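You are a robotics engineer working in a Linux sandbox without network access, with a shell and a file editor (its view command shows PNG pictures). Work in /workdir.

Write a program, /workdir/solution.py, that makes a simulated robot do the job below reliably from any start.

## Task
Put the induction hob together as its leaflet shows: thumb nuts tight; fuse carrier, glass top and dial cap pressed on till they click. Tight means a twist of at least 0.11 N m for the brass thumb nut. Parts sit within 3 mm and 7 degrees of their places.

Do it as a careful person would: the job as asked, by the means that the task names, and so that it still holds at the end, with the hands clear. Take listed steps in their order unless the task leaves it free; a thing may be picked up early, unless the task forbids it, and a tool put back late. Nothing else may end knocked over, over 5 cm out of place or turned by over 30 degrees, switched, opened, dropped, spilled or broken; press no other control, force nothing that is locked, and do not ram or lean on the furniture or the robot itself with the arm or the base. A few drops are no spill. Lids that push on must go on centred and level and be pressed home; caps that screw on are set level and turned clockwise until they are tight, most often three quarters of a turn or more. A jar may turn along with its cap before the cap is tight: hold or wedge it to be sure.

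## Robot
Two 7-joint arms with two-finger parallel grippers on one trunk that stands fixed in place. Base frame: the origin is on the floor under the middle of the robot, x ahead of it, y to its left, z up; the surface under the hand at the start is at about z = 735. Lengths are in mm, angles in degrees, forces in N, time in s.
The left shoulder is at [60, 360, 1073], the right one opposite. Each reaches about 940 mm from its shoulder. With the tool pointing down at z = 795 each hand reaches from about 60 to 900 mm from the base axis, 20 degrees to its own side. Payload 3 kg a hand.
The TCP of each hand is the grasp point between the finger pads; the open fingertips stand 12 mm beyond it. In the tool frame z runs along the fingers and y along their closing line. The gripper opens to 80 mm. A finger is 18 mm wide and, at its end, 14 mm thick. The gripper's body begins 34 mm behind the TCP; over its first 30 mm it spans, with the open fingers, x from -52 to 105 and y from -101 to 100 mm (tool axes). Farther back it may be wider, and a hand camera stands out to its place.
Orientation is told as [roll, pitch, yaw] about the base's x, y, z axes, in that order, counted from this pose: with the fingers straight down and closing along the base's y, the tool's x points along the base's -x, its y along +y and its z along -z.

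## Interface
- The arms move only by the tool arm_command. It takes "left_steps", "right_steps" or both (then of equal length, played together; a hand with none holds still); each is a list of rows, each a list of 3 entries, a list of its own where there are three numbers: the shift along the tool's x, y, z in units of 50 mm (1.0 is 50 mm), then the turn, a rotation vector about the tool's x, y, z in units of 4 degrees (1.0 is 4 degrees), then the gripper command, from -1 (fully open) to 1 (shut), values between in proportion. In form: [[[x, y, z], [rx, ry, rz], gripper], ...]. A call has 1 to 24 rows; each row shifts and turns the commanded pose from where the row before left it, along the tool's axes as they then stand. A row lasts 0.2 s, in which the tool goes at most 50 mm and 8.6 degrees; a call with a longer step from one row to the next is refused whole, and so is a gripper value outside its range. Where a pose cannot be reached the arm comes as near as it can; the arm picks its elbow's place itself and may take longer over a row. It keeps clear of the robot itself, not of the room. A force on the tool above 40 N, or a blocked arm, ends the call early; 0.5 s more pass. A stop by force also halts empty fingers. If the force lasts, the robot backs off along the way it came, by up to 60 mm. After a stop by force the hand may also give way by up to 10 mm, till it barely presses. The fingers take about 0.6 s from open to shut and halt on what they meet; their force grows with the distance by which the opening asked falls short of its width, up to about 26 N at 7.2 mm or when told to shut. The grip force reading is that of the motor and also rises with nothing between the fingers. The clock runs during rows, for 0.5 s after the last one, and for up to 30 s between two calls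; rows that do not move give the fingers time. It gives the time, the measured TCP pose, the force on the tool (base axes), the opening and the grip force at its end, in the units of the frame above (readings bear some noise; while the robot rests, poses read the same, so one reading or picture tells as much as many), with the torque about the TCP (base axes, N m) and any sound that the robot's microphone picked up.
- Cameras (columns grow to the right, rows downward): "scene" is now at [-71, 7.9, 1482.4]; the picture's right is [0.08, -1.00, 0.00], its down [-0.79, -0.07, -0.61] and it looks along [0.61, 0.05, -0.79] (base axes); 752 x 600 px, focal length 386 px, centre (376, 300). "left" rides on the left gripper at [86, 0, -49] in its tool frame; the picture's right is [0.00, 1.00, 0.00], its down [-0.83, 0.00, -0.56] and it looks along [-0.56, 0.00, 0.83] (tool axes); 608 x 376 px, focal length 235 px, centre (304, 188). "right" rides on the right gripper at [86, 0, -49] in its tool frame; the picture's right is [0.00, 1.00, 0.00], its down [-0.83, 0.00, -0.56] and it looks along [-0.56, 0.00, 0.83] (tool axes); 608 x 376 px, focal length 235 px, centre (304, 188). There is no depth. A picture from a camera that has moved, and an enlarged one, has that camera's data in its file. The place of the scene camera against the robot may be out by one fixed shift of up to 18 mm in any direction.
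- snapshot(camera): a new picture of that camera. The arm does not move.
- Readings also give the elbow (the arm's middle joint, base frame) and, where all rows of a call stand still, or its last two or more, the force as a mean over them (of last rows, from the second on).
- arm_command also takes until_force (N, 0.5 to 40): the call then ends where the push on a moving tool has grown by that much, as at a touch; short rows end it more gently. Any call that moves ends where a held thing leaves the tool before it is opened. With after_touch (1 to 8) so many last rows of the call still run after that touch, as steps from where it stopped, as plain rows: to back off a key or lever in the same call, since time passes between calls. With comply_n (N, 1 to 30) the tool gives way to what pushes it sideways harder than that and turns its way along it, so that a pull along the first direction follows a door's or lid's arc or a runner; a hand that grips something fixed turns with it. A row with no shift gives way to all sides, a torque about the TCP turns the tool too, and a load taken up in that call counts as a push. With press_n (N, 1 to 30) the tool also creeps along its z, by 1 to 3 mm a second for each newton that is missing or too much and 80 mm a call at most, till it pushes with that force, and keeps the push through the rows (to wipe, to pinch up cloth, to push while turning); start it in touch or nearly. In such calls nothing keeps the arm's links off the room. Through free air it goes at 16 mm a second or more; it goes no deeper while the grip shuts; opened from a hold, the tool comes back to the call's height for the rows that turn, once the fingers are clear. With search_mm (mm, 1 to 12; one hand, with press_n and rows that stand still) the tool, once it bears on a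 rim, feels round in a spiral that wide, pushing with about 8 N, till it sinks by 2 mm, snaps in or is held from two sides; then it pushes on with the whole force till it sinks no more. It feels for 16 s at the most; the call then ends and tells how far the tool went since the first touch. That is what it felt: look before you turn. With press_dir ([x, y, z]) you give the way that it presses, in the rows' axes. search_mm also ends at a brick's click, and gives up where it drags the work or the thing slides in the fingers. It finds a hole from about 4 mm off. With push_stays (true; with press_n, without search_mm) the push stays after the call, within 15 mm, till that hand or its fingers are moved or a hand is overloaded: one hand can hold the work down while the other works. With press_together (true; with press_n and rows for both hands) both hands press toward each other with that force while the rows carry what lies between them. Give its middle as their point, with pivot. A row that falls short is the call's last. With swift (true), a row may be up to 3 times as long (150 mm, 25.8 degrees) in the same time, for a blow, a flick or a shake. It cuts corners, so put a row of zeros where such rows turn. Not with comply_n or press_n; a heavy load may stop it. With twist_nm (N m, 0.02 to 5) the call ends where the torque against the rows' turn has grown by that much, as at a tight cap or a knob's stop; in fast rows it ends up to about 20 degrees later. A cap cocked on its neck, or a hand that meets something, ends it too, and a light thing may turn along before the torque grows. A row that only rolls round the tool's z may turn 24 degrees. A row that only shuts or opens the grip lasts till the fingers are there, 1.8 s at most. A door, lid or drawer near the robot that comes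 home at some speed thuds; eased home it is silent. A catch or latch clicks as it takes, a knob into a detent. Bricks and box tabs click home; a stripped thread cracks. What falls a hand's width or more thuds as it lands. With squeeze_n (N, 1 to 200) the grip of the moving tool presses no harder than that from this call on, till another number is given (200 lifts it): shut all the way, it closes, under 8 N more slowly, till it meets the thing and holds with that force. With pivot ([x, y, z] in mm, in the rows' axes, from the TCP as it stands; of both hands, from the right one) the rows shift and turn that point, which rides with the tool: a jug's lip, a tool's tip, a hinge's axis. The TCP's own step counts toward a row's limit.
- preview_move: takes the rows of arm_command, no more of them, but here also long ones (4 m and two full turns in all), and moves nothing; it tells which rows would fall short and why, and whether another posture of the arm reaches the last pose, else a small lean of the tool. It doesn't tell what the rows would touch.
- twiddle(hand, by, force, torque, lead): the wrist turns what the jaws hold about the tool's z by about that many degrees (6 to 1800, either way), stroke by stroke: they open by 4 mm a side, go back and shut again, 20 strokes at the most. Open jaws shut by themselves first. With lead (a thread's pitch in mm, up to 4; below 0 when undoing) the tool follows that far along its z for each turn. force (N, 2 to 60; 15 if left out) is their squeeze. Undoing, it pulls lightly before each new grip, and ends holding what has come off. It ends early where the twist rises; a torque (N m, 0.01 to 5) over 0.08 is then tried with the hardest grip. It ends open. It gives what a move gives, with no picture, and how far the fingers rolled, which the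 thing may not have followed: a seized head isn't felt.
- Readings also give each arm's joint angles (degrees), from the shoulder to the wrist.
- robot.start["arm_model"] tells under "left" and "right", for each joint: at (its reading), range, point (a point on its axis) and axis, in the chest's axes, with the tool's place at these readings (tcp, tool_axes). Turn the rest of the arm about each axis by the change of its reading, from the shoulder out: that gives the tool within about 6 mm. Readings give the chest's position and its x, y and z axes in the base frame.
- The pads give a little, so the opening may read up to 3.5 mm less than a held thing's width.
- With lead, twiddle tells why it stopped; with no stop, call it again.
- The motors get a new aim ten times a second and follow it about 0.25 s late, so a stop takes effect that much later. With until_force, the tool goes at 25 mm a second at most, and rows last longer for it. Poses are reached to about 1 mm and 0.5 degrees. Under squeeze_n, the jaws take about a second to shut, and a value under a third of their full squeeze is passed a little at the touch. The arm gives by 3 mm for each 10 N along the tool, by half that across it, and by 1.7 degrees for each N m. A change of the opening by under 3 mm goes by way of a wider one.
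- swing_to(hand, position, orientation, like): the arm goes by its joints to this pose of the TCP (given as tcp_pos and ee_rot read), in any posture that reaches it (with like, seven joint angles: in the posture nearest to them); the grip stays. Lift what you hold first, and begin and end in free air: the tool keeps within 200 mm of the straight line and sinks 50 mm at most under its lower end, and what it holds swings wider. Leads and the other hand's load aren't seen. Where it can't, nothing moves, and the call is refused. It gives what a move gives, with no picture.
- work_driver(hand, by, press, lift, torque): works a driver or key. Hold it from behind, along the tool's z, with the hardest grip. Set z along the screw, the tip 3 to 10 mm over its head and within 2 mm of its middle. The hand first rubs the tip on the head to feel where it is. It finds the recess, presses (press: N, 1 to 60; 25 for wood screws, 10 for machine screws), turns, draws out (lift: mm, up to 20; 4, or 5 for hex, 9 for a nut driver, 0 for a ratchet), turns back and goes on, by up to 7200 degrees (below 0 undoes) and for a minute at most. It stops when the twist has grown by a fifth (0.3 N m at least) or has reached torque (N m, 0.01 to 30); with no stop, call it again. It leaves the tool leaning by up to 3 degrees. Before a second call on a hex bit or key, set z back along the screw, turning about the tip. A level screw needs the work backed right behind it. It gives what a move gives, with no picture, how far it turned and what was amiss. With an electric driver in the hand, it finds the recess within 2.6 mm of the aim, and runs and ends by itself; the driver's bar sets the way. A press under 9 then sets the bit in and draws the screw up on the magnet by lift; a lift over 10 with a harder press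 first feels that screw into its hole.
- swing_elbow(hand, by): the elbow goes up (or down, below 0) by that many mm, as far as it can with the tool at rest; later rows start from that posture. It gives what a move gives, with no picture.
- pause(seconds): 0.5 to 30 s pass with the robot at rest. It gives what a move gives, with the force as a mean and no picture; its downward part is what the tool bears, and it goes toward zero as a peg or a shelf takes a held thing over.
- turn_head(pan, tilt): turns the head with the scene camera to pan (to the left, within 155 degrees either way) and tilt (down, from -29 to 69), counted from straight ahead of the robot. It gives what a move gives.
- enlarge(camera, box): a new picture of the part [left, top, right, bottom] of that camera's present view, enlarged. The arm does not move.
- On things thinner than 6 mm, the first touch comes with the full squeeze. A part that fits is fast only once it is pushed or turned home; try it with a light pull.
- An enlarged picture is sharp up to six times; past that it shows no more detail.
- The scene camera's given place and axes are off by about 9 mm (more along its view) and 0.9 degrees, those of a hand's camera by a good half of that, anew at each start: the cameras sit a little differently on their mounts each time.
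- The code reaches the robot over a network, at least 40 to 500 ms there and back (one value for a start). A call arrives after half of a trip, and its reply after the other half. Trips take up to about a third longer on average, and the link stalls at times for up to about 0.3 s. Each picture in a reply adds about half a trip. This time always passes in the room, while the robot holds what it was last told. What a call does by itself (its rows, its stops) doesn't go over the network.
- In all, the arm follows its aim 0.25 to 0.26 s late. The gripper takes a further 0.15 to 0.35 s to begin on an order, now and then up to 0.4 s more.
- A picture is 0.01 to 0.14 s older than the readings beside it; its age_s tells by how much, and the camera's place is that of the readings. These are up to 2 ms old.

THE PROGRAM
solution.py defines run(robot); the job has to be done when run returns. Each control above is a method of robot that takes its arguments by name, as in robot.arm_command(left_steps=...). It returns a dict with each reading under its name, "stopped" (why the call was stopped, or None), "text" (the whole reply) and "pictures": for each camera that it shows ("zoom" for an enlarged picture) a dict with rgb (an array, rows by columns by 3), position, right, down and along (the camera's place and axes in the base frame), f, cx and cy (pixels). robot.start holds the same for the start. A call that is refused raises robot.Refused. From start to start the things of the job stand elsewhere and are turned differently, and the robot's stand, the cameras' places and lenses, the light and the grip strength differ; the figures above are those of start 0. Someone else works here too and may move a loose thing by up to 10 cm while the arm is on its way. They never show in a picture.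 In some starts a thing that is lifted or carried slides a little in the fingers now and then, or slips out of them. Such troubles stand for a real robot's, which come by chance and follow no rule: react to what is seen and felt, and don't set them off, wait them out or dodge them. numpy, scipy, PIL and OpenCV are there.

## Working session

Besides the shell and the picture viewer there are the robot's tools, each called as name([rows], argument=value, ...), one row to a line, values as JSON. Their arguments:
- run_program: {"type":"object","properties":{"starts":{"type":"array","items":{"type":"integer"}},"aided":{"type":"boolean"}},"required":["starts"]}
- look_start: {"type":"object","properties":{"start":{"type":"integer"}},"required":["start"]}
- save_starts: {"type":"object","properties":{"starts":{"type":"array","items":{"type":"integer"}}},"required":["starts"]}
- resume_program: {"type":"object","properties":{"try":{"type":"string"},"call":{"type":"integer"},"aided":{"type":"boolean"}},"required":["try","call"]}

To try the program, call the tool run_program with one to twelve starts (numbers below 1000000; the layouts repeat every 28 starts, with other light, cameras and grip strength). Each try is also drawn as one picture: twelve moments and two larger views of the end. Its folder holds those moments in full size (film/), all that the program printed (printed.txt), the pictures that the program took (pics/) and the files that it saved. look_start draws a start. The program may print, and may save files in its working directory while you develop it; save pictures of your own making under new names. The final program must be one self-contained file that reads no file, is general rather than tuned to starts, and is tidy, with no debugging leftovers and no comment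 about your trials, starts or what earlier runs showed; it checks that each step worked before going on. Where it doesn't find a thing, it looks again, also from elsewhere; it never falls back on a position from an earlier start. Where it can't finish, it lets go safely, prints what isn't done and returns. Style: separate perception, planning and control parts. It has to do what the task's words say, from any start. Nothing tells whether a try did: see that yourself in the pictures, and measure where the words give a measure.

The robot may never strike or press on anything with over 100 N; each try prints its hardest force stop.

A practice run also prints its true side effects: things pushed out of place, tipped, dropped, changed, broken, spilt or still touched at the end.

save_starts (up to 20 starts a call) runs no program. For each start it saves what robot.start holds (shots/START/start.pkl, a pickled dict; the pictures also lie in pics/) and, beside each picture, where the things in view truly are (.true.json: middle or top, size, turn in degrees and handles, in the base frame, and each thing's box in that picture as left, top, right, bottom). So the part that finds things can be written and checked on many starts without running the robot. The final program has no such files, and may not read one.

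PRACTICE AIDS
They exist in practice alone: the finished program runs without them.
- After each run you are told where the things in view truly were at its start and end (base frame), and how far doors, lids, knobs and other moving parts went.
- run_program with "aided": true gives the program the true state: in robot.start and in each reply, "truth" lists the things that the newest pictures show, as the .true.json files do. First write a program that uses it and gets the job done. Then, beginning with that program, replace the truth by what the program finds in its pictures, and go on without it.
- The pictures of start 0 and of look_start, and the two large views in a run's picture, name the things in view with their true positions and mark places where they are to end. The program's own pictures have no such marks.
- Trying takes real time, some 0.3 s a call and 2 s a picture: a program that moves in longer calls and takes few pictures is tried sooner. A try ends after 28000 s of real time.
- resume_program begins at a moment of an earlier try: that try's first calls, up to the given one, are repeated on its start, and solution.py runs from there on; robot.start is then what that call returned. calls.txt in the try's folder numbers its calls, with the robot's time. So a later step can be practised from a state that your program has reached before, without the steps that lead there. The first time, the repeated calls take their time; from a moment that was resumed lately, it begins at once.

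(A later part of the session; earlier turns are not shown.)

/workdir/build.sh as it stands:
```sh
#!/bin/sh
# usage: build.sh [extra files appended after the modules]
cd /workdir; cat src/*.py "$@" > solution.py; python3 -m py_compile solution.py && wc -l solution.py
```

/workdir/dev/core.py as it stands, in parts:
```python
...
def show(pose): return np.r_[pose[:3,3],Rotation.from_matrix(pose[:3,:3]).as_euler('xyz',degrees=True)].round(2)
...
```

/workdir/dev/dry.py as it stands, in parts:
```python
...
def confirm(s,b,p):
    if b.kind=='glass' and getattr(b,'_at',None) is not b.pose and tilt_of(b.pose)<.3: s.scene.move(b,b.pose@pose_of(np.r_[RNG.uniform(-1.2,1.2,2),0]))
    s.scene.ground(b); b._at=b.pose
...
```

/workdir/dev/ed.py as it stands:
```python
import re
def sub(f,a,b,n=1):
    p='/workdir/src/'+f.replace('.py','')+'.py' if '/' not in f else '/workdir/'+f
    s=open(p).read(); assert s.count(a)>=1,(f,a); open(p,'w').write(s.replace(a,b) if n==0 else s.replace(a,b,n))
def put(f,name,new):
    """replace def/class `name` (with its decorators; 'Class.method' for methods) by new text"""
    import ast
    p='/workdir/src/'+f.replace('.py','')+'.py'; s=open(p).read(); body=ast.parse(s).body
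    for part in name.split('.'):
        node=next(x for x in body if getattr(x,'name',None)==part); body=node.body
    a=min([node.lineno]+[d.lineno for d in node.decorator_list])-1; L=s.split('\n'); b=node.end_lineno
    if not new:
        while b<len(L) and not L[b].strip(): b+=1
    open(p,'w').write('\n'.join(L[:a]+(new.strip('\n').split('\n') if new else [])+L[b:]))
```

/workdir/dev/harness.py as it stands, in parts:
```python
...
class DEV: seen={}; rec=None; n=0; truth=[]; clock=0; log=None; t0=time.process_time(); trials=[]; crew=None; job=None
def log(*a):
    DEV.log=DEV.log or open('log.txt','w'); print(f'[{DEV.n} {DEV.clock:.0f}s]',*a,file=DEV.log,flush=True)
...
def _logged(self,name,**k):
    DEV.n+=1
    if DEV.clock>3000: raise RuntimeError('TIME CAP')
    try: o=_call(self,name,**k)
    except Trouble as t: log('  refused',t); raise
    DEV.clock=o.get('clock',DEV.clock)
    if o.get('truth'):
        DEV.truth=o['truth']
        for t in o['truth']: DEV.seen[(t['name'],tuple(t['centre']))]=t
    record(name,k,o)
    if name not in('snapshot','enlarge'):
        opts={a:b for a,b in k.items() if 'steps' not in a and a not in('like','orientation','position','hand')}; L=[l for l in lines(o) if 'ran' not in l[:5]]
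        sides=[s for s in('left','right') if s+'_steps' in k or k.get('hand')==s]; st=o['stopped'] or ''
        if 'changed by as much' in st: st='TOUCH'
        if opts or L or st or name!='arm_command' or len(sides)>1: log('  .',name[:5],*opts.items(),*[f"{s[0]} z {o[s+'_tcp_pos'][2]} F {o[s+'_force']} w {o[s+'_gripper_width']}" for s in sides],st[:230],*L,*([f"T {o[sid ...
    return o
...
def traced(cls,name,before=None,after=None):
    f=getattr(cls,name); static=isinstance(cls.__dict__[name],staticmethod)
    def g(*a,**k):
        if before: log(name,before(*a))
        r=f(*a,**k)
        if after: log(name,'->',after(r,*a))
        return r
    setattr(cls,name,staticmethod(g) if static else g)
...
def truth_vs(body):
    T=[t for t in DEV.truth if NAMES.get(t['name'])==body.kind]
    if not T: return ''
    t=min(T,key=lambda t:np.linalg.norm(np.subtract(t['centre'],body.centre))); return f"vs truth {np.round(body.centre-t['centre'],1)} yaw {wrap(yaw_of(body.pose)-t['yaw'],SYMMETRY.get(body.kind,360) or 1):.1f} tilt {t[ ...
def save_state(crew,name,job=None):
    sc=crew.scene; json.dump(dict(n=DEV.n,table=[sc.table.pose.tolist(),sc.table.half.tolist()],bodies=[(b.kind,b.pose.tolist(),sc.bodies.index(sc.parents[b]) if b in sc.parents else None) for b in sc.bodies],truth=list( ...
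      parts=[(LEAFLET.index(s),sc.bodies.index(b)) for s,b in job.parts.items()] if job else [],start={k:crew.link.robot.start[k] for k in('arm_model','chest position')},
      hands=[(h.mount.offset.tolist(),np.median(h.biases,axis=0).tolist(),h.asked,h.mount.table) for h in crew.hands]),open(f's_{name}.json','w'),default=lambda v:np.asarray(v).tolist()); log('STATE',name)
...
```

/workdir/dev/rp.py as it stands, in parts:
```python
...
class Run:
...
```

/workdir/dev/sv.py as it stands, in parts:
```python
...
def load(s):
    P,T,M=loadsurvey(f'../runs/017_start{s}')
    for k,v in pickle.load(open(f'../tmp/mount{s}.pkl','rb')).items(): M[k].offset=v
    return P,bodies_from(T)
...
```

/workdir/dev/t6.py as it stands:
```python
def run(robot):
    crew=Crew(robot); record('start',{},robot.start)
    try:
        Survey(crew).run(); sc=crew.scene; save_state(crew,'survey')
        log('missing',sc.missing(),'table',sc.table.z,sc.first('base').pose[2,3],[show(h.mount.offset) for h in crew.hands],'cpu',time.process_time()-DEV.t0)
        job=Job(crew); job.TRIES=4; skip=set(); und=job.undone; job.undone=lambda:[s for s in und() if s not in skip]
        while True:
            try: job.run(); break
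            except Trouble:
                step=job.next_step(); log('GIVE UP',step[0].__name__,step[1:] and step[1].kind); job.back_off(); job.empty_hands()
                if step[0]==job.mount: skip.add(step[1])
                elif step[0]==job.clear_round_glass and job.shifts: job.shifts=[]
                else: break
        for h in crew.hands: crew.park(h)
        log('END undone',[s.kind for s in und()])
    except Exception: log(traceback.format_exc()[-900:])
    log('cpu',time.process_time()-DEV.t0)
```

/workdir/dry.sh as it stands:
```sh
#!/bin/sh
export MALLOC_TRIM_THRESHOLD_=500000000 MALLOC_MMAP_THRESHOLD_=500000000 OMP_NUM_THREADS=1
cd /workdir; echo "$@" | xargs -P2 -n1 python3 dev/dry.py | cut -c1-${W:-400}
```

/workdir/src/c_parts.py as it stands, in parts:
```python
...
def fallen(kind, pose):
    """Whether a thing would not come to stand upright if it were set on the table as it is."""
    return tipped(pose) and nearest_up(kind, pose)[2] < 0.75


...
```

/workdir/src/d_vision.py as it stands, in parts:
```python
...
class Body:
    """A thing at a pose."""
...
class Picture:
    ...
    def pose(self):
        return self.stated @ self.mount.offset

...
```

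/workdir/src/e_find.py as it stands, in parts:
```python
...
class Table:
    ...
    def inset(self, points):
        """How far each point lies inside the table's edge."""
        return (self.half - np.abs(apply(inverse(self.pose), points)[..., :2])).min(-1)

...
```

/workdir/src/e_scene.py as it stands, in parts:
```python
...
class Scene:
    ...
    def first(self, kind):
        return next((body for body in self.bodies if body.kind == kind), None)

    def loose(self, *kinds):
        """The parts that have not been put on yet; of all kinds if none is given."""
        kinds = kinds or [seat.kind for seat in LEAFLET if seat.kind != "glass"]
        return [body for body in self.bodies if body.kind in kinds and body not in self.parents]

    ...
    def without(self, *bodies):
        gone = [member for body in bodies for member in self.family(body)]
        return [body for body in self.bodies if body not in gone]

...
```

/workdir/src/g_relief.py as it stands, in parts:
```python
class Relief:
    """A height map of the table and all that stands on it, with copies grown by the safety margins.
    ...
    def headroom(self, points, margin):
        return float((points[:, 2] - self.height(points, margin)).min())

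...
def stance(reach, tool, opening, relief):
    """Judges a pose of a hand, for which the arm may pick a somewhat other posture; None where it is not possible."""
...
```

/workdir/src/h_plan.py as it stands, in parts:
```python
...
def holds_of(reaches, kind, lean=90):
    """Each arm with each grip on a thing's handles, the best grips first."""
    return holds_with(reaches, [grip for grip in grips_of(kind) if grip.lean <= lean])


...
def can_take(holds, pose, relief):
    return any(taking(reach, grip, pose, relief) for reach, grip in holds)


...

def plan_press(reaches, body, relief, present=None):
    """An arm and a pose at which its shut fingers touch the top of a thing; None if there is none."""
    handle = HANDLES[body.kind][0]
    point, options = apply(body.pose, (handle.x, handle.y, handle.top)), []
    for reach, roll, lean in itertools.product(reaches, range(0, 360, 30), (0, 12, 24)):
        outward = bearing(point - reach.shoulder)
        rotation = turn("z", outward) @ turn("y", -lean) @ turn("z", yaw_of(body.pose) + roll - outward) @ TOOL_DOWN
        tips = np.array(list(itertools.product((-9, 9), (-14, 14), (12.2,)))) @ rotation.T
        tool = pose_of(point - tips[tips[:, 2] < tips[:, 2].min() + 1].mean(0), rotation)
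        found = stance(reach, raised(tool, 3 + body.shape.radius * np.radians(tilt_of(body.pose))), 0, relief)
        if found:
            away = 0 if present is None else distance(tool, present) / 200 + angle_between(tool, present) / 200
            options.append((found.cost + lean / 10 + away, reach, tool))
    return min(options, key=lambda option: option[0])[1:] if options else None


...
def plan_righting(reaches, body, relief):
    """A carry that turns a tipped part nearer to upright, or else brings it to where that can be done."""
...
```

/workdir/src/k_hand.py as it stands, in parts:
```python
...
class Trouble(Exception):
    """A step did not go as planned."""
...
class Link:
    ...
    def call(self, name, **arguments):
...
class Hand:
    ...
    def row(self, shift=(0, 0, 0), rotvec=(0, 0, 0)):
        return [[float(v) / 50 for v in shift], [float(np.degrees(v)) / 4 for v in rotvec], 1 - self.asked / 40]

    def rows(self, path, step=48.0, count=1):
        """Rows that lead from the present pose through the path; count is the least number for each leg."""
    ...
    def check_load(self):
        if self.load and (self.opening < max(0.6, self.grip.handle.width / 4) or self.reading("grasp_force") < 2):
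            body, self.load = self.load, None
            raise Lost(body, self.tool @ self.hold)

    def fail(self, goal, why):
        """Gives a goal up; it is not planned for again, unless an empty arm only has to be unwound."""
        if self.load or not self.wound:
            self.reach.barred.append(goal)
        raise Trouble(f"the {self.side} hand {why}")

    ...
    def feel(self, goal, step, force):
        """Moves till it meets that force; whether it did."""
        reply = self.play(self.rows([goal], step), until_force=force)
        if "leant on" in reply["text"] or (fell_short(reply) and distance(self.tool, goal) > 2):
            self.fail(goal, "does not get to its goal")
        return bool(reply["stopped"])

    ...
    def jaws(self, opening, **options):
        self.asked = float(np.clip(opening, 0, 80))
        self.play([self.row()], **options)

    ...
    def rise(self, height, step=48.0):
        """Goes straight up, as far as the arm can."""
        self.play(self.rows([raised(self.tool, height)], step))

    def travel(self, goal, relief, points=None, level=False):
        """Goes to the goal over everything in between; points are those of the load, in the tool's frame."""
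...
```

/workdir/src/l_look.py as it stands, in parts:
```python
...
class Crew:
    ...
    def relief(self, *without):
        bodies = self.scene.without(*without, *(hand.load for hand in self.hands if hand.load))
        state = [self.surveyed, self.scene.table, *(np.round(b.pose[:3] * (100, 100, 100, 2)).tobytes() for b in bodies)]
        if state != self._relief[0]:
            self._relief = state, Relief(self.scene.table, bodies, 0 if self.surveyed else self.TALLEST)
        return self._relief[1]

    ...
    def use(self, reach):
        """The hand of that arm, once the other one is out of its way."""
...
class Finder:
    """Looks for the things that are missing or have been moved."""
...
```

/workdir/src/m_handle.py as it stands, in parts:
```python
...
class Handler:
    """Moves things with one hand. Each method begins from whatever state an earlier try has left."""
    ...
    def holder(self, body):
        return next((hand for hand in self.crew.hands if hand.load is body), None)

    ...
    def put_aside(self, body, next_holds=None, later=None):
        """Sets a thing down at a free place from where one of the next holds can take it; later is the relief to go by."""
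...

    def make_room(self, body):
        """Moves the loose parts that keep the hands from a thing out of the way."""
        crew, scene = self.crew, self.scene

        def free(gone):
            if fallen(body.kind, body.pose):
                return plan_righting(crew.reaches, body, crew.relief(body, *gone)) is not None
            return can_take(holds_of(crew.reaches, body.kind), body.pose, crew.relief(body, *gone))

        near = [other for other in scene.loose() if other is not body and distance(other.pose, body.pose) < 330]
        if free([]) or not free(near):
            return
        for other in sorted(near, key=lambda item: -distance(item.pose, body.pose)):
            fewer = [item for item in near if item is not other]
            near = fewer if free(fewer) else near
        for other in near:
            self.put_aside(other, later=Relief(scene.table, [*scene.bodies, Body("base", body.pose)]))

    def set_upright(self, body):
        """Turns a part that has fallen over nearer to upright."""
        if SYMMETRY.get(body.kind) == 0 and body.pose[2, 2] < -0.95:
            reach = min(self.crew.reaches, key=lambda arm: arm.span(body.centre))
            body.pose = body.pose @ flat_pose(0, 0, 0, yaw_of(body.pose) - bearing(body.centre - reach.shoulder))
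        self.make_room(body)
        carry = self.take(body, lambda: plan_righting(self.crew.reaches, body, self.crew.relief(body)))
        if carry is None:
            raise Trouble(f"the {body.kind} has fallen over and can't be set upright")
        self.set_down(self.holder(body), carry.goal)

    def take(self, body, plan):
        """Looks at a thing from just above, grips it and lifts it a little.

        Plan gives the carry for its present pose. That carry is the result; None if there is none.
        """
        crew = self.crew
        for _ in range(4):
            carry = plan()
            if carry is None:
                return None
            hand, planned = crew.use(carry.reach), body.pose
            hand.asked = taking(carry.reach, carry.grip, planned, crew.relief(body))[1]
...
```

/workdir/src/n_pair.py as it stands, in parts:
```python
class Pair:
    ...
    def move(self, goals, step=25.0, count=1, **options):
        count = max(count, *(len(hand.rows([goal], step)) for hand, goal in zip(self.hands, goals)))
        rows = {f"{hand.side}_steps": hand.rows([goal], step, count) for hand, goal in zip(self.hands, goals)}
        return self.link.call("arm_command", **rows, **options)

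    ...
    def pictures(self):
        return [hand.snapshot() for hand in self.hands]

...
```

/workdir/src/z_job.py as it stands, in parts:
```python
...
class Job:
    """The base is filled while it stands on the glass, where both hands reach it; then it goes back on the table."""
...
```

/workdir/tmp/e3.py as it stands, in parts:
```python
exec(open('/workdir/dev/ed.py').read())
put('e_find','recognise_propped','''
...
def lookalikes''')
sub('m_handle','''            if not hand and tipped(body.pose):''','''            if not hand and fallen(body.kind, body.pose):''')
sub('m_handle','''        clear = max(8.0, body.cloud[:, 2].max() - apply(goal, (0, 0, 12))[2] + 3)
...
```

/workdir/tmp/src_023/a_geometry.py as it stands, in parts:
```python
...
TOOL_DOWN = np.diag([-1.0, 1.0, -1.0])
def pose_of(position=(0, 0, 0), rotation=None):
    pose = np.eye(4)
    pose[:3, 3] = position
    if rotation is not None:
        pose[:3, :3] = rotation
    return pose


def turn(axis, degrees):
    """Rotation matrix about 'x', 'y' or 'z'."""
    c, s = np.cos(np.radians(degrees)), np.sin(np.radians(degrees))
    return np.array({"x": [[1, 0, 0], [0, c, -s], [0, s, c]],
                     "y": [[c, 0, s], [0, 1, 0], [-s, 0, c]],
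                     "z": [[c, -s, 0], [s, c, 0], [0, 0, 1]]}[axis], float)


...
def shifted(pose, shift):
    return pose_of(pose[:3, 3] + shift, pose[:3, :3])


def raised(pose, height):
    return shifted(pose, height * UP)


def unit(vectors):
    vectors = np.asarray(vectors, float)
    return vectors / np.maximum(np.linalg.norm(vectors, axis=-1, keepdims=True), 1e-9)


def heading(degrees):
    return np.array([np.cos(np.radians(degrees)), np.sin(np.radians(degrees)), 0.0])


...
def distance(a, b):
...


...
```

```bash
cd /workdir; cat > tmp/e1.py <<'EOF'
exec(open('/workdir/dev/ed.py').read())
sub('h_plan','''def plan_press(reaches, body, relief, present=None):''','''TIPS = np.array(list(itertools.product((-9, 9), (-14, 14), (12.2,))))  # the corners of the shut fingers' ends


def plan_shove(reaches, body, relief, others, wanted):
    """A push with shut fingers that slides a thing to a wanted pose: the arm, its first pose and the shift, or None.

    Others is the relief without the thing.
    """
    cloud, options = body.cloud, []
    for angle in range(0, 360, 20):
        way, local = heading(angle), (cloud - body.centre) @ turn("z", angle)
        behind = body.centre + (local[np.abs(local[:, 1]) < 18, 0].min() - 6) * way
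        starts = []
        for reach, roll, lean in itertools.product(reaches, (0, 180, 90, 270), (0, 20, -20, 38, -38)):
            rotation = turn("z", angle + roll) @ turn("y", lean) @ TOOL_DOWN
            tips = TIPS @ rotation.T
            place = behind - tips.mean(0) - np.ptp(tips @ way) / 2 * way
            found = stance(reach, pose_of((*place[:2], cloud[:, 2].min() + 1.3 - tips[:, 2].min()), rotation), 0, relief)
            starts += [(found.cost + abs(lean) / 30, reach, found.tool)] if found else []
        welcome = 0
        for length in range(15, 180, 15):
            moved = cloud[::3] + length * way
            starts = [start for start in starts if stance(start[1], shifted(start[2], (length + 6) * way), 0, others)]
            if not starts or others.headroom(moved, 1) < -3 or others.table.inset(moved).min() < 15:
                break
            welcome = (welcome + 1) * wanted(shifted(body.pose, length * way))
            if welcome > 1:
                cost, reach, tool = min(starts, key=lambda start: start[0])
                options.append((cost + length / 50, reach, tool, (length + 6) * way))
                break
    return min(options, key=lambda option: option[0])[1:] if options else None


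def plan_press(reaches, body, relief, present=None):''')
sub('h_plan','''tips = np.array(list(itertools.product((-9, 9), (-14, 14), (12.2,)))) @ rotation.T''','''tips = TIPS @ rotation.T''')
put('m_handle','Handler.make_room','''    def make_room(self, body):
        """Moves the loose parts that keep the hands from a thing out of the way, or else shoves the thing itself."""
        crew, scene = self.crew, self.scene

        def free(gone, pose=body.pose):
            if fallen(body.kind, pose):
                return plan_righting(crew.reaches, Body(body.kind, pose), crew.relief(body, *gone)) is not None
            return can_take(holds_of(crew.reaches, body.kind), pose, crew.relief(body, *gone))

        near = [other for other in scene.loose() if other is not body and distance(other.pose, body.pose) < 330]
        if free([]):
            return
        if not free(near):
            self.shove(body, functools.partial(free, []))
            return
        for other in sorted(near, key=lambda item: -distance(item.pose, body.pose)):
            fewer = [item for item in near if item is not other]
            near = fewer if free(fewer) else near
        for other in near:
            self.put_aside(other, later=Relief(scene.table, [*scene.bodies, Body("base", body.pose)]))

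    def shove(self, body, wanted):
        """Slides a thing to a wanted pose with shut fingers, if there is a way to do so."""
        crew = self.crew
        found = plan_shove(crew.reaches, body, crew.relief(), crew.relief(body), wanted)
        if found is None:
            return
        hand, (_, start, shift) = crew.use(found[0]), found
        hand.asked = 0.0
        hand.travel(raised(start, 60), crew.relief())
        self.finder.confirm(body, hand.pictures(body.cloud))
        hand.move(raised(start, np.ptp(body.cloud[:, 2]) + 6))
        if hand.feel(start, 3, 5) and distance(hand.tool, start) > 2.5:
            hand.fail(start, f"met something beside the {body.kind}")
        hand.feel(shifted(start, shift), 5, 10)
        hand.move(shifted(hand.tool, -6 * unit(shift)), step=6)
        self.scene.move(body, shifted(body.pose, (hand.tool - start)[:3, 3] * (1, 1, 0)))
        hand.asked = 0.0
        hand.rise(60, 10)
        hand.jaws(60)
        self.finder.confirm(body, hand.pictures(body.cloud, 25))
''')
EOF
python3 tmp/e1.py; sed -i '/self.scene.move(body, shifted(body.pose, (hand.tool - start)/{n;d}' src/m_handle.py; grep -n -A24 "def shove" src/m_handle.py | tail -8
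cat > tmp/g86b.py <<'EOF'
exec(open('/workdir/dev/rp.py').read())
import time
R=Run('029_start86','s_01roto.json'); sc=R.scene; reaches=R.reaches
g=sc.first('guide'); rel=Relief(sc.table,sc.without(g)); full=Relief(sc.table,sc.bodies)
t=time.time(); f=plan_shove(reaches,g,full,rel,lambda p: plan_righting(reaches,Body('guide',p),rel) is not None); print(time.time()-t)
print(show(g.pose)); print(f and (f[0].side if hasattr(f[0],'side') else f[0].sign,show(f[1]),f[2]))
EOF
cat dev/core.py | head -30; python3 tmp/g86b.py
```

```text
100-        hand.jaws(60)
101-        self.finder.confirm(body, hand.pictures(body.cloud, 25))
102-
103-    def set_upright(self, body):
104-        """Turns a part that has fallen over nearer to upright."""
105-        if SYMMETRY.get(body.kind) == 0 and body.pose[2, 2] < -0.95:
106-            reach = min(self.crew.reaches, key=lambda arm: arm.span(body.centre))
107-            body.pose = body.pose @ flat_pose(0, 0, 0, yaw_of(body.pose) - bearing(body.centre - reach.shoulder))
import glob,json,os,sys,time,pickle
for _f in sorted(glob.glob('/workdir/src/*.py')): exec(compile(open(_f).read(),_f,'exec'))
np.set_printoptions(suppress=True,linewidth=170,precision=2)
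NAMES={'hob base':'base','hob fan rotor':'rotor','hob fan bracket':'bracket','air guide':'guide','hob main board':'main board','hob heat sink':'sink','mains inlet':'inlet','vent grille':'grille','hob coil':'coil','green key board':'key board','display module':'display','red fuse carrier':'fuse','brass thumb nut':'nut','hob glass top':'glass','hob dial cap':'cap','heat sensor':'sensor','hob parts rack':'rack','glass rest':'rest'}
def loadpic(n,mounts,cam=None):
    p=json.load(open(n+'.json')); p['rgb']=cv2.imread(n+'.png')[...,::-1].copy()
    q=Picture(p,mounts[cam or p['cam']]); q.meta=p; q.name=n; return q
def gam(im,g=0.65): return ((im/255.)**g*255).astype('uint8')
def grid(ims,n):
    ims=list(ims)
    while len(ims)%n: ims.append(ims[0]*0)
    return np.vstack([np.hstack(ims[i:i+n]) for i in range(0,len(ims),n)])
def overlay(pic,bodies,size=480,rad=None,others=(),centre=None):
    b=bodies[0]; c=b.centre if centre is None else np.array(centre); rad=rad or b.shape.radius*1.08
    u=pic.project(c); r=rad*pic.focal/apply(inverse(pic.pose),c)[2]; s=size/2/r
    M=np.array([[s,0,size/2-s*u[0]],[0,s,size/2-s*u[1]]])
    im=gam(cv2.warpAffine(pic.rgb[...,::-1],M,(size,size),flags=cv2.INTER_CUBIC))
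    for b in bodies:
        m=EdgeMatch(b,pic,list(others)+list(bodies),1.0); ok=m.misses(.7)[1]>.14
        for q,o in zip(m.pixels@M[:,:2].T+M[:,2],ok): cv2.circle(im,(int(q[0]*16),int(q[1]*16)),12,(255,255,0) if o else (255,0,255),-1,cv2.LINE_AA,4)
    return im
def show(pose): return np.r_[pose[:3,3],Rotation.from_matrix(pose[:3,:3]).as_euler('xyz',degrees=True)].round(2)
def loadsurvey(folder):
    d=json.load(open(folder+'/survey.json')); mounts={c:Mount() for c in ('left','right','scene')}; out=[]
    for e in d['log']:
        S=np.array(e['stated']); m=np.array(e['middle'])+.5
        p=Picture(dict(rgb=cv2.imread(f"{folder}/{e['name']}.png")[...,::-1],position=S[:3,3],right=S[:3,0],down=S[:3,1],along=S[:3,2],f=e['f'],cx=m[0],cy=m[1]),mounts[e['cam']],[Body('hand',np.array(e['tool']),hand_shape(round(e['opening'])))] if e['tool'] else [])
        p.tag,p.cam,p.name=e['tag'],e['cam'],e['name']; out.append(p)
    return out,d['truth'],mounts
18.1648006439209
[ 634.3  -645.18  744.41  120.26   -0.     18.96]
(1, array([ 680.8 , -614.91,  750.97,  180.  ,   20.  ,  130.  ]), array([-27.58, -23.14,   0.  ]))
```

```bash
cd /workdir; for d in runs/029_*; do echo $d $(grep -E "cpu" $d/log.txt | sed -E 's/^(\[[0-9]+ [0-9]+s\]).*cpu /\1 /' | tr '\n' ' ') $(stat -c %y $d/s_survey.json | cut -c12-19)  $(stat -c %y $d/log.txt | cut -c12-19); done; cat runs/029_start97/printed.txt | head; ls runs/029_start97 | head -5
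```

```text
runs/029_start106 [93 196s] 30.124641183 [1013 2119s] 147.08446591999999 06:21:38 07:17:01
runs/029_start108 [91 217s] 29.729022223 [960 2174s] 157.98444450899999 06:21:50 07:17:44
runs/029_start111 [105 197s] 31.397682429 [959 1873s] 157.77822756 06:22:03 07:14:52
runs/029_start85 [85 175s] 27.494944438999998 [967 1933s] 177.646933235 06:21:11 07:14:52
runs/029_start86 [82 146s] 27.543104274 [942 1850s] 152.631545378 06:21:18 07:13:37
runs/029_start88 [92 181s] 31.885158386 [1021 1849s] 158.85688953000002 06:21:04 07:14:16
runs/029_start93 [89 170s] 31.454169016999998 [920 1922s] 303.488695559 06:21:20 07:13:36
runs/029_start95 [71 167s] 28.896442865 [829 1756s] 150.723407717 06:20:32 07:13:28
runs/029_start96 [70 143s] 28.739128291 [820 1573s] 139.402666513 06:20:14 07:09:49
runs/029_start97 [116 230s] 35.533196436000004 [955 1878s] 155.294210862 06:21:46 07:14:07
calls.txt
f0123_glass.jpg
f0129_glass.jpg
f0135_glass.jpg
f0146_glass.jpg
```

```bash
cd /workdir; cat > dev/t10.py <<'EOF'

import random
DEV.drop=None; DEV.dropped=set(); DEV.cap=6000; DEV.inseat=False; DEV.shoved=0
RND=random.Random()
_bring=Handler.bring
def _dropbring(self,hand,pose):
    body=hand.load
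    if DEV.inseat is body and body not in DEV.dropped and pose[2,3]>self.scene.table.z+60:
        DEV.dropped.add(body)
        if RND.random()<0.65: DEV.drop=[RND.choice([7,7,8,8,9,10,11,12,13,15,17,18]),hand]
    try: return _bring(self,hand,pose)
    finally: DEV.drop=None
Handler.bring=_dropbring
_seat=Handler.seat
def _dropseat(self,body,seat):
    DEV.inseat=body
    if body not in DEV.dropped and not self.holder(body) and body.pose[2,3]<self.scene.table.z+2 and DEV.shoved<2 and RND.random()<0.2:
        DEV.shoved+=1; p0=body.pose
        self.shove(body,lambda p: distance(p,p0)>25 and can_take(holds_of(self.crew.reaches,body.kind,10),p,self.crew.relief(body)))
    try: return _seat(self,body,seat)
    finally: DEV.inseat=False
Handler.seat=_dropseat
_play=Hand.play
def _dropplay(self,rows,**o):
    if DEV.drop and DEV.drop[1] is self and self.load and rows:
        n=min(DEV.drop[0],len(rows)) if len(rows)>5 else DEV.drop[0]
        if n<=len(rows):
            DEV.drop=None; rows=[list(r) for r in rows[:n]]
            for r in rows[max(0,n-3):]: r[2]=1-min(80,self.opening+9)/40
            rows+=[[[0,0,0],[0,0,0],rows[-1][2]]]*2
            self.link.call("arm_command",**{f"{self.side}_steps":rows}); log('DROP',self.load.kind,n,show(self.tool))
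            self.link.call("arm_command",**{f"{self.side}_steps":[self.row()]}); self.check_load(); log('NOT DROPPED'); raise Trouble('test')
        DEV.drop[0]-=len(rows)
    return _play(self,rows,**o)
Hand.play=_dropplay
traced(Handler,'shove',lambda s,b,w:f'{b.kind} {show(b.pose)}',lambda r,s,b,w:f'{show(b.pose)} {truth_vs(b)}')
_give=log
_run6=run
_jrun=Job.run
def _jobrun(self):
    try: _jrun(self)
    except Trouble:
        DEV.gave=getattr(DEV,'gave',0)+1; save_state(self.crew,f'give{DEV.gave}',self); raise
Job.run=_jobrun
_fa=Finder.find_again
def _fa2(self,body,near):
    r=_fa(self,body,near); save_state(self.crew,f'found{DEV.n}'); return r
Finder.find_again=_fa2
EOF
sed -i 's/if DEV.clock>3000/if DEV.clock>getattr(DEV,"cap",3000)/' dev/harness.py; sed -i 's/job.TRIES=4/job.TRIES=5/' dev/t6.py; cat dev/dry.py | head -70; W=260 Q=1 ./dry.sh 028_start58 028_start65
```

```text
"""kinematic dry run of the job: python3 dev/dry.py RUN_startS[:seed] ...  (seed shuffles the small parts)"""
exec(open('/workdir/dev/core.py').read())
import traceback
V=os.environ.get('V'); OUT=[]
def note(*a):
    OUT.append(' '.join(map(str,a)))
    if V: print('  ',*a)
class Robot:
    class Refused(Exception): pass
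def play(self,rows,**k):
    for s,r,_ in rows: self._tool=squared(self._tool@pose_of(np.multiply(s,50),from_rotvec(np.radians(np.multiply(r,4)))))
    return dict(stopped=None,text='')
def reading(self,name):
    if name=='grasp_force': return 30
    p=self.reach.solve(self._tool); self._j=p.joints if p else getattr(self,'_j',np.zeros(7)); return self._j
Hand.play=play; Hand.reading=reading; Hand.tool=property(lambda s:s._tool); Hand.wound=False
Hand.opening=property(lambda s:s.grip.handle.width if s.load else s.asked); Hand.spans=lambda s,w:True; Hand.pictures=lambda s,*a:[]; Hand.snapshot=lambda s:None
def swing(self,goal,*a): self._tool=goal; note('swing')
Hand.swing=swing; Link.clicked=lambda s:True
Finder.confirm=lambda s,b,p:s.scene.ground(b); Finder.follow=lambda *a:None; Handler.see_parent=lambda *a:None; Scene.refit=lambda *a,**k:True
def see_load(s,hand,*a): hand.sees_load=True; s.scene.move(hand.load,hand.tool@hand.hold); return True
Handler.see_load=see_load; Handler.error=lambda *a:(0,0)
def lower(s,hand,seat,goal): hand._tool=raised(goal,hand.grip.handle.short)@inverse(hand.hold); return True
Handler.lower=lower
def tighten(s,body,seat,hand): s.let_go(hand,45); return hand
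Handler.tighten=tighten
def pmove(s,goals,*a,**k):
    if k.get('press_together'): goals=s.spread(goals,-3)
    for h,g in zip(s.hands,goals): h._tool=g
    return dict(stopped=None,text='')
Pair.move=pmove; Pair.squeeze=property(lambda s:s.SQUEEZES[s.body.kind]); Pair.lower=lambda s,goal,*a:s.carry(raised(goal,0)@pose_of(np.r_[RNG.uniform(-2,2,2),0]*(s.body.kind=='glass' and goal[2,3]<770)))
def confirm(s,b,p):
    if b.kind=='glass' and getattr(b,'_at',None) is not b.pose and tilt_of(b.pose)<.3: s.scene.move(b,b.pose@pose_of(np.r_[RNG.uniform(-1.2,1.2,2),0]))
    s.scene.ground(b); b._at=b.pose
Finder.confirm=confirm
def inspect(s,spot,kinds,known,*a,**k):
    if s.crew.view(spot,210) is None: note('NOVIEW'); return []
    g=s.scene.first('glass'); out=[b for b in HID if np.linalg.norm((b.centre-spot)[:2])<75 and abs(apply(inverse(g.pose),b.centre)[0])>160]
    for b in out: HID.remove(b)
    return out
Finder.inspect=inspect; Finder.overview=lambda s:[]; Finder.search=lambda s,p:None
def wrapf(cls,name,f):
    o=getattr(cls,name)
    def g(*a,**k): f(*a); return o(*a,**k)
    setattr(cls,name,g)
wrapf(Handler,'grasp',lambda s,h,b,g,o:note(f'{b.kind[:4]}{h.side[0].upper()}{g.lean or ""}'+(f'@{h.reach.span(b.centre):.0f}' if h.reach.span(b.centre)>800 else '')))
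wrapf(Handler,'set_down',lambda s,h,g:note('>'))
wrapf(Pair,'take',lambda s,b,g:note('PAIR'+b.kind[0]))
_i=Trouble.__init__
def ti(s,*a): _i(s,*a); note('[!'+a[0].replace('there is no free place for the','noplace')+' @'+' '.join(f.name for f in traceback.extract_stack()[-4:-1] if f.name not in('g','__init__','put_aside'))+']')
Trouble.__init__=ti
def setup(run,seed=None):
    global HID,RNG
    RNG=np.random.default_rng(seed or 0); d=json.load(open(f'/workdir/runs/{run}/s_survey.json')); robot=Robot()
    robot.start=json.load(open('/workdir/runs/024_start28/s_survey.json'))['start'] if 'start' not in d else d['start']
    crew=Crew.__new__(Crew); crew.link=Link(robot); crew.hands=[Hand(crew.link,s) for s in('left','right')]; crew.reaches=[h.reach for h in crew.hands]; crew._relief=None,None; crew.surveyed=True
    crew.scene=sc=Scene(Table(*map(np.array,d['table']))); dz=735-sc.table.z; sc.table.pose[2,3]=735; sc.bodies=[Body(k,np.array(p)) for k,p,_ in d['bodies'] if k in SHAPES]
    for b in sc.bodies:
        if b.kind!='column': b.pose=raised(b.pose,dz)
    sc.first('glass').pose[2,3]=763; sc.first('base').pose[2,3]=735; rest=sc.first('rest'); rest.pose[2,3]=735
    if not sc.first('column'): sc.bodies+=[Body('column',pose_of(r.shoulder-360*UP)) for r in crew.reaches]
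    T=[t for f in sorted(glob.glob(f'/workdir/runs/{run}/s_clear.json')) for t in json.load(open(f))['truth']]; HID=[]; slots=[(140,90),(-140,-85),(140,-90),(-135,80)]
    for kind in sc.missing():
        c=[t for t in T if NAMES.get(t['name'])==kind and abs(t['foot_top_z'][0]-735)<1.5 and np.all(np.abs(apply(inverse(rest.pose),t['centre'])[:2])<(165,125)) and all(np.linalg.norm(b.centre-t['centre'])>15 for b in HID+sc.loose())]
        spot,yaw=(np.r_[c[0]['centre'][:2],735],c[0]['yaw']) if c else (apply(rest.pose,(*slots[len(HID)],0)),30)
        HID.append(Body(kind,resting(kind,np.eye(3),spot,yaw)))
    if seed:
        for group in (('guide','grille','rotor','bracket'),('fuse','inlet','nut','cap','sensor','display','sink'),('coil','main board','key board')):
            B=[b for b in sc.loose(*group) if b.pose[2,3]<736]; spots=[b.centre*(1,1,0)+735*UP for b in B]
            for _ in range(300):
65 OK 86s 7 PAIRg PAIRg PAIRg baseR10@816 nutL28@858 PAIRb PAIRg
58 OK 145s 4 PAIRg PAIRb PAIRg
```

```bash
cd /workdir; ./build.sh dev/harness.py dev/t6.py dev/t10.py; cp -r src bak/src_030
```

```text
3336 solution.py
```

run_program(starts=[117,118,119,120,122,126,128,130], aided=true)

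```text
start 117: the program ran to its end; ended at 3623 s after 1260 calls; force stops 0; side effects: none; picture: runs/030_start117/film.png
truly, at the start (base frame, mm): hob base middle [742.0, 314.0, 761.0], turned -135.0 degrees; hob fan rotor middle [773.0, 33.0, 743.0], turned -122.0 degrees; hob fan bracket middle [651.0, 429.0, 741.0], turned -136.0 degrees; air guide middle [917.0, -190.0, 748.0], turned -55.0 degrees; hob main board middle [651.0, -155.0, 746.0], turned -133.0 degrees; hob heat sink middle [744.0, -339.0, 749.0], turned 1.0 degrees; mains inlet middle [331.0, 116.0, 745.0], turned -30.0 degrees; vent grille middle [861.0, -114.0, 747.0], turned 58.0 degrees; hob coil middle [888.0, 155.0, 744.0], turned -135.0 degrees; heat sensor middle [594.0, -99.0, 744.0], turned -135.0 degrees; green key board middle [746.0, -199.0, 752.0], turned -44.0 degrees; display module middle [747.0, -84.0, 744.0], turned 84.0 degrees; red fuse carrier middle [798.0, -246.0, 744.0], turned -14.0 degrees; brass thumb nut middle [489.0, 252.0, 741.0], turned -159.0 degrees; brass thumb nut middle [378.0, -29.0, 741.0], turned 77.0 degrees; hob glass top middle [511.0, 58.0, 778.0], turned -135.0 degrees
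truly, at the end (base frame, mm): hob base middle [554.0, 92.0, 820.0], turned -151.0 degrees; hob fan rotor middle [853.0, -99.0, 743.0], turned -111.0 degrees; hob fan bracket middle [678.0, 261.0, 741.0], turned 99.0 degrees; air guide middle [652.0, -266.0, 737.0], turned 19.0 degrees; hob main board middle [656.0, -84.0, 757.0], turned -126.0 degrees; hob heat sink middle [744.0, -339.0, 749.0], turned 1.0 degrees; mains inlet middle [541.0, -29.0, 820.0], turned -151.0 degrees; vent grille middle [905.0, -177.0, 747.0], turned 59.0 degrees; hob coil middle [578.0, 116.0, 840.0], turned -152.0 degrees; heat sensor middle [594.0, -98.0, 744.0], turned -134.0 degrees; green key board middle [448.0, 35.0, 855.0], turned -151.0 degrees; display module middle [463.0, 9.0, 843.0], turned 29.0 degrees; red fuse carrier middle [692.0, -147.0, 744.0], turned 59.0 degrees; brass thumb nut middle [525.0, 32.0, 842.0], turned 30.0 degrees; brass thumb nut middle [510.0, 167.0, 842.0], turned 91.0 degrees; brass thumb nut middle [660.0, 150.0, 842.0], turned 68.0 degrees

start 118: the program ran to its end; ended at 4343 s after 2310 calls; force stops 0; side effects: none; picture: runs/030_start118/film.png
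truly, at the start (base frame, mm): hob base middle [689.0, 343.0, 761.0], turned -135.0 degrees; hob fan rotor middle [725.0, 82.0, 743.0], turned -136.0 degrees; hob fan bracket middle [589.0, 457.0, 741.0], turned -140.0 degrees; air guide middle [865.0, -129.0, 748.0], turned -127.0 degrees; hob main board middle [666.0, -82.0, 746.0], turned 44.0 degrees; hob heat sink middle [691.0, -273.0, 749.0], turned 123.0 degrees; mains inlet middle [307.0, 184.0, 745.0], turned -80.0 degrees; vent grille middle [768.0, -18.0, 747.0], turned -146.0 degrees; hob coil middle [859.0, 195.0, 744.0], turned -131.0 degrees; heat sensor middle [481.0, -113.0, 743.0], turned 81.0 degrees; green key board middle [754.0, -225.0, 752.0], turned -139.0 degrees; display module middle [818.0, -96.0, 744.0], turned -92.0 degrees; red fuse carrier middle [622.0, -203.0, 744.0], turned 165.0 degrees; brass thumb nut middle [421.0, 281.0, 741.0], turned -15.0 degrees; brass thumb nut middle [266.0, 94.0, 741.0], turned -35.0 degrees; hob glass top middle [459.0, 93.0, 778.0], turned -134.0 degrees
truly, at the end (base frame, mm): hob base middle [707.0, -159.0, 761.0], turned -133.0 degrees; brass thumb nut middle [620.0, 133.0, 741.0], turned -122.0 degrees; hob glass top middle [707.0, -159.0, 788.0], turned -133.0 degrees; hob dial cap middle [594.0, -219.0, 811.0], turned -94.0 degrees
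solution.py:3231: UserWarning: Gimbal lock detected. Setting third angle to zero since it is not possible to uniquely determine all angles.
  if before: log(name,before(*a))

start 119: the program ran to its end; ended at 2414 s after 1100 calls; force stops 0; side effects: none; picture: runs/030_start119/film.png
truly, at the start (base frame, mm): hob base middle [684.0, 351.0, 761.0], turned -130.0 degrees; hob fan rotor middle [733.0, 89.0, 743.0], turned -144.0 degrees; hob fan bracket middle [599.0, 511.0, 741.0], turned -138.0 degrees; air guide middle [756.0, 4.0, 748.0], turned -134.0 degrees; hob main board middle [619.0, -124.0, 746.0], turned -135.0 degrees; hob heat sink middle [844.0, -155.0, 749.0], turned -103.0 degrees; mains inlet middle [362.0, 227.0, 745.0], turned -49.0 degrees; vent grille middle [781.0, -79.0, 747.0], turned -43.0 degrees; hob coil middle [859.0, 202.0, 744.0], turned -134.0 degrees; heat sensor middle [684.0, -283.0, 743.0], turned 34.0 degrees; green key board middle [737.0, -239.0, 752.0], turned -149.0 degrees; display module middle [523.0, -182.0, 744.0], turned 152.0 degrees; red fuse carrier middle [479.0, -119.0, 744.0], turned 94.0 degrees; brass thumb nut middle [439.0, 317.0, 741.0], turned 63.0 degrees; brass thumb nut middle [260.0, 162.0, 741.0], turned 10.0 degrees; hob glass top middle [461.0, 99.0, 778.0], turned -137.0 degrees
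truly, at the end (base frame, mm): hob base middle [683.0, 310.0, 761.0], turned -48.0 degrees; heat sensor middle [650.0, -194.0, 743.0], turned -79.0 degrees; green key board middle [537.0, -102.0, 742.0], turned 34.0 degrees; display module middle [523.0, -182.0, 744.0], turned 152.0 degrees; hob glass top middle [683.0, 310.0, 788.0], turned -49.0 degrees; hob dial cap middle [587.0, 208.0, 743.0], turned -96.0 degrees

start 120: the program ran to its end; ended at 4028 s after 1736 calls; force stops 0; side effects: none; picture: runs/030_start120/film.png
truly, at the start (base frame, mm): hob base middle [771.0, 421.0, 761.0], turned -133.0 degrees; hob fan rotor middle [798.0, 144.0, 743.0], turned -129.0 degrees; hob fan bracket middle [635.0, 499.0, 741.0], turned -132.0 degrees; air guide middle [845.0, 48.0, 748.0], turned 153.0 degrees; hob main board middle [733.0, -55.0, 746.0], turned -127.0 degrees; hob heat sink middle [712.0, 90.0, 753.0], turned -135.0 degrees; mains inlet middle [364.0, 215.0, 745.0], turned -7.0 degrees; vent grille middle [864.0, -52.0, 747.0], turned -74.0 degrees; hob coil middle [928.0, 263.0, 744.0], turned -134.0 degrees; green key board middle [810.0, -180.0, 752.0], turned 178.0 degrees; display module middle [668.0, 46.0, 748.0], turned -135.0 degrees; red fuse carrier middle [583.0, -63.0, 744.0], turned 134.0 degrees; brass thumb nut middle [535.0, 416.0, 741.0], turned 166.0 degrees; hob glass top middle [540.0, 149.0, 778.0], turned -136.0 degrees; hob dial cap middle [469.0, 332.0, 743.0], turned -13.0 degrees; fan blades middle [645.0, -772.0, 980.0], turned to 0.0 degrees (shut 0.0, open 360.0)
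truly, at the end (base frame, mm): hob base middle [531.0, 154.0, 820.0], turned -135.0 degrees; hob fan rotor middle [679.0, 62.0, 768.0], turned -146.0 degrees; hob fan bracket middle [475.0, 147.0, 825.0], turned -135.0 degrees; air guide middle [585.0, 196.0, 814.0], turned -135.0 degrees; hob main board middle [611.0, 144.0, 817.0], turned -135.0 degrees; hob heat sink middle [712.0, 90.0, 753.0], turned -134.0 degrees; mains inlet middle [551.0, 33.0, 820.0], turned -135.0 degrees; vent grille middle [662.0, 212.0, 813.0], turned 43.0 degrees; hob coil middle [546.0, 183.0, 840.0], turned -135.0 degrees; heat sensor middle [666.0, -93.0, 743.0], turned 31.0 degrees; green key board middle [445.0, 69.0, 855.0], turned -136.0 degrees; display module middle [668.0, 46.0, 748.0], turned -135.0 degrees; red fuse carrier middle [655.0, 156.0, 818.0], turned -135.0 degrees; brass thumb nut middle [468.0, 213.0, 842.0], turned 20.0 degrees; brass thumb nut middle [519.0, 87.0, 842.0], turned -57.0 degrees; brass thumb nut middle [616.0, 237.0, 842.0], turned 46.0 degrees
truly, parts that move: fan blades turns from 0 (shut) to 360 (open) degrees: 0 at the start, 0 to 0 on the way, 0 at the end
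solution.py:3231: UserWarning: Gimbal lock detected. Setting third angle to zero since it is not possible to uniquely determine all angles.
  if before: log(name,before(*a))

start 122: the program ran to its end; ended at 4296 s after 1477 calls; force stops 0; side effects: none; picture: runs/030_start122/film.png
truly, at the start (base frame, mm): hob base middle [725.0, 449.0, 761.0], turned -135.0 degrees; hob fan rotor middle [770.0, 168.0, 743.0], turned -132.0 degrees; hob fan bracket middle [591.0, 539.0, 741.0], turned -133.0 degrees; air guide middle [812.0, 34.0, 748.0], turned 54.0 degrees; hob main board middle [654.0, -18.0, 746.0], turned -135.0 degrees; hob heat sink middle [728.0, 80.0, 749.0], turned -154.0 degrees; mains inlet middle [393.0, 106.0, 745.0], turned 160.0 degrees; vent grille middle [879.0, -22.0, 747.0], turned 117.0 degrees; hob coil middle [906.0, 304.0, 744.0], turned -138.0 degrees; heat sensor middle [723.0, -112.0, 743.0], turned -158.0 degrees; green key board middle [801.0, -78.0, 752.0], turned -143.0 degrees; display module middle [633.0, 81.0, 748.0], turned -135.0 degrees; red fuse carrier middle [547.0, -29.0, 744.0], turned -144.0 degrees; brass thumb nut middle [276.0, 224.0, 741.0], turned -125.0 degrees; brass thumb nut middle [325.0, 254.0, 741.0], turned -44.0 degrees; brass thumb nut middle [478.0, 454.0, 741.0], turned 38.0 degrees
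truly, at the end (base frame, mm):

start 126: the program ran to its end; ended at 4964 s after 2431 calls; force stops 1, the hardest at 40 N; side effects: none; picture: runs/030_start126/film.png
truly, at the start (base frame, mm): hob base middle [761.0, 405.0, 761.0], turned -134.0 degrees; hob fan rotor middle [768.0, 118.0, 743.0], turned -131.0 degrees; hob fan bracket middle [641.0, 497.0, 741.0], turned -137.0 degrees; air guide middle [858.0, -128.0, 748.0], turned 95.0 degrees; hob main board middle [677.0, -71.0, 746.0], turned -136.0 degrees; hob heat sink middle [656.0, 36.0, 753.0], turned -137.0 degrees; mains inlet middle [562.0, 437.0, 745.0], turned -51.0 degrees; vent grille middle [830.0, -32.0, 747.0], turned 85.0 degrees; hob coil middle [888.0, 226.0, 744.0], turned -135.0 degrees; heat sensor middle [507.0, -93.0, 743.0], turned -69.0 degrees; green key board middle [730.0, -239.0, 752.0], turned -99.0 degrees; display module middle [629.0, -182.0, 744.0], turned -40.0 degrees; red fuse carrier middle [576.0, -168.0, 744.0], turned 2.0 degrees; brass thumb nut middle [517.0, 328.0, 741.0], turned -164.0 degrees; brass thumb nut middle [367.0, 202.0, 741.0], turned 95.0 degrees; hob glass top middle [511.0, 129.0, 778.0], turned -135.0 degrees
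truly, at the end (base frame, mm):

start 128: the program ran to its end; ended at 4698 s after 1884 calls; force stops 0; side effects: none; picture: runs/030_start128/film.png
truly, at the start (base frame, mm): hob base middle [757.0, 343.0, 761.0], turned -131.0 degrees; hob fan rotor middle [772.0, 40.0, 743.0], turned -137.0 degrees; hob fan bracket middle [626.0, 432.0, 741.0], turned 42.0 degrees; air guide middle [919.0, -156.0, 748.0], turned -41.0 degrees; hob main board middle [660.0, -149.0, 746.0], turned -131.0 degrees; hob heat sink middle [677.0, -16.0, 753.0], turned -135.0 degrees; mains inlet middle [315.0, 47.0, 745.0], turned -154.0 degrees; vent grille middle [841.0, -119.0, 747.0], turned -51.0 degrees; hob coil middle [888.0, 155.0, 744.0], turned -135.0 degrees; heat sensor middle [784.0, -79.0, 743.0], turned 107.0 degrees; green key board middle [706.0, -307.0, 752.0], turned -154.0 degrees; display module middle [557.0, -133.0, 743.0], turned -136.0 degrees; red fuse carrier middle [765.0, -156.0, 744.0], turned 155.0 degrees; brass thumb nut middle [402.0, 165.0, 741.0], turned 113.0 degrees; brass thumb nut middle [529.0, 229.0, 741.0], turned 135.0 degrees; brass thumb nut middle [411.0, 215.0, 741.0], turned 150.0 degrees
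truly, at the end (base frame, mm): hob base middle [720.0, 342.0, 761.0], turned -150.0 degrees; heat sensor middle [756.0, -40.0, 746.0], turned 160.0 degrees; green key board middle [656.0, -181.0, 752.0], turned -150.0 degrees; display module middle [756.0, -337.0, 744.0], turned -59.0 degrees; hob glass top middle [720.0, 342.0, 788.0], turned -150.0 degrees; hob dial cap middle [595.0, 319.0, 811.0], turned 82.0 degrees

start 130: the program ran to its end; ended at 3996 s after 1839 calls; force stops 0; side effects: none; picture: runs/030_start130/film.png
truly, at the start (base frame, mm): hob base middle [739.0, 389.0, 761.0], turned -135.0 degrees; hob fan rotor middle [837.0, -64.0, 743.0], turned -139.0 degrees; hob fan bracket middle [616.0, 468.0, 741.0], turned -134.0 degrees; air guide middle [793.0, 127.0, 748.0], turned -173.0 degrees; hob main board middle [656.0, -108.0, 746.0], turned -135.0 degrees; hob heat sink middle [762.0, -221.0, 749.0], turned 141.0 degrees; mains inlet middle [290.0, 167.0, 745.0], turned 129.0 degrees; vent grille middle [815.0, -191.0, 747.0], turned -165.0 degrees; hob coil middle [930.0, 253.0, 744.0], turned 50.0 degrees; green key board middle [705.0, -170.0, 752.0], turned -48.0 degrees; display module middle [537.0, -102.0, 744.0], turned 25.0 degrees; red fuse carrier middle [712.0, -293.0, 744.0], turned 174.0 degrees; brass thumb nut middle [497.0, 321.0, 741.0], turned 179.0 degrees; brass thumb nut middle [479.0, 369.0, 741.0], turned -79.0 degrees; brass thumb nut middle [398.0, 290.0, 741.0], turned -17.0 degrees; hob glass top middle [490.0, 108.0, 778.0], turned -133.0 degrees
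truly, at the end (base frame, mm): hob base middle [529.0, 159.0, 819.0], turned -152.0 degrees; hob fan rotor middle [473.0, 168.0, 809.0], turned 115.0 degrees; hob fan bracket middle [473.0, 168.0, 824.0], turned 28.0 degrees; hob main board middle [602.0, 127.0, 817.0], turned -152.0 degrees; hob heat sink middle [565.0, 121.0, 816.0], turned -152.0 degrees; mains inlet middle [412.0, 182.0, 808.0], turned 98.0 degrees; vent grille middle [1035.0, 217.0, 747.0], turned 133.0 degrees; hob coil middle [552.0, 182.0, 839.0], turned -152.0 degrees; heat sensor middle [517.0, 236.0, 849.0], turned -126.0 degrees; green key board middle [422.0, 102.0, 854.0], turned -152.0 degrees; display module middle [437.0, 75.0, 842.0], turned 28.0 degrees; red fuse carrier middle [648.0, 126.0, 818.0], turned 28.0 degrees; brass thumb nut middle [634.0, 215.0, 841.0], turned 132.0 degrees; brass thumb nut middle [499.0, 98.0, 841.0], turned -59.0 degrees; hob glass top middle [491.0, 111.0, 778.0], turned -135.0 degrees; hob dial cap middle [350.0, 195.0, 743.0], turned 126.0 degrees
```

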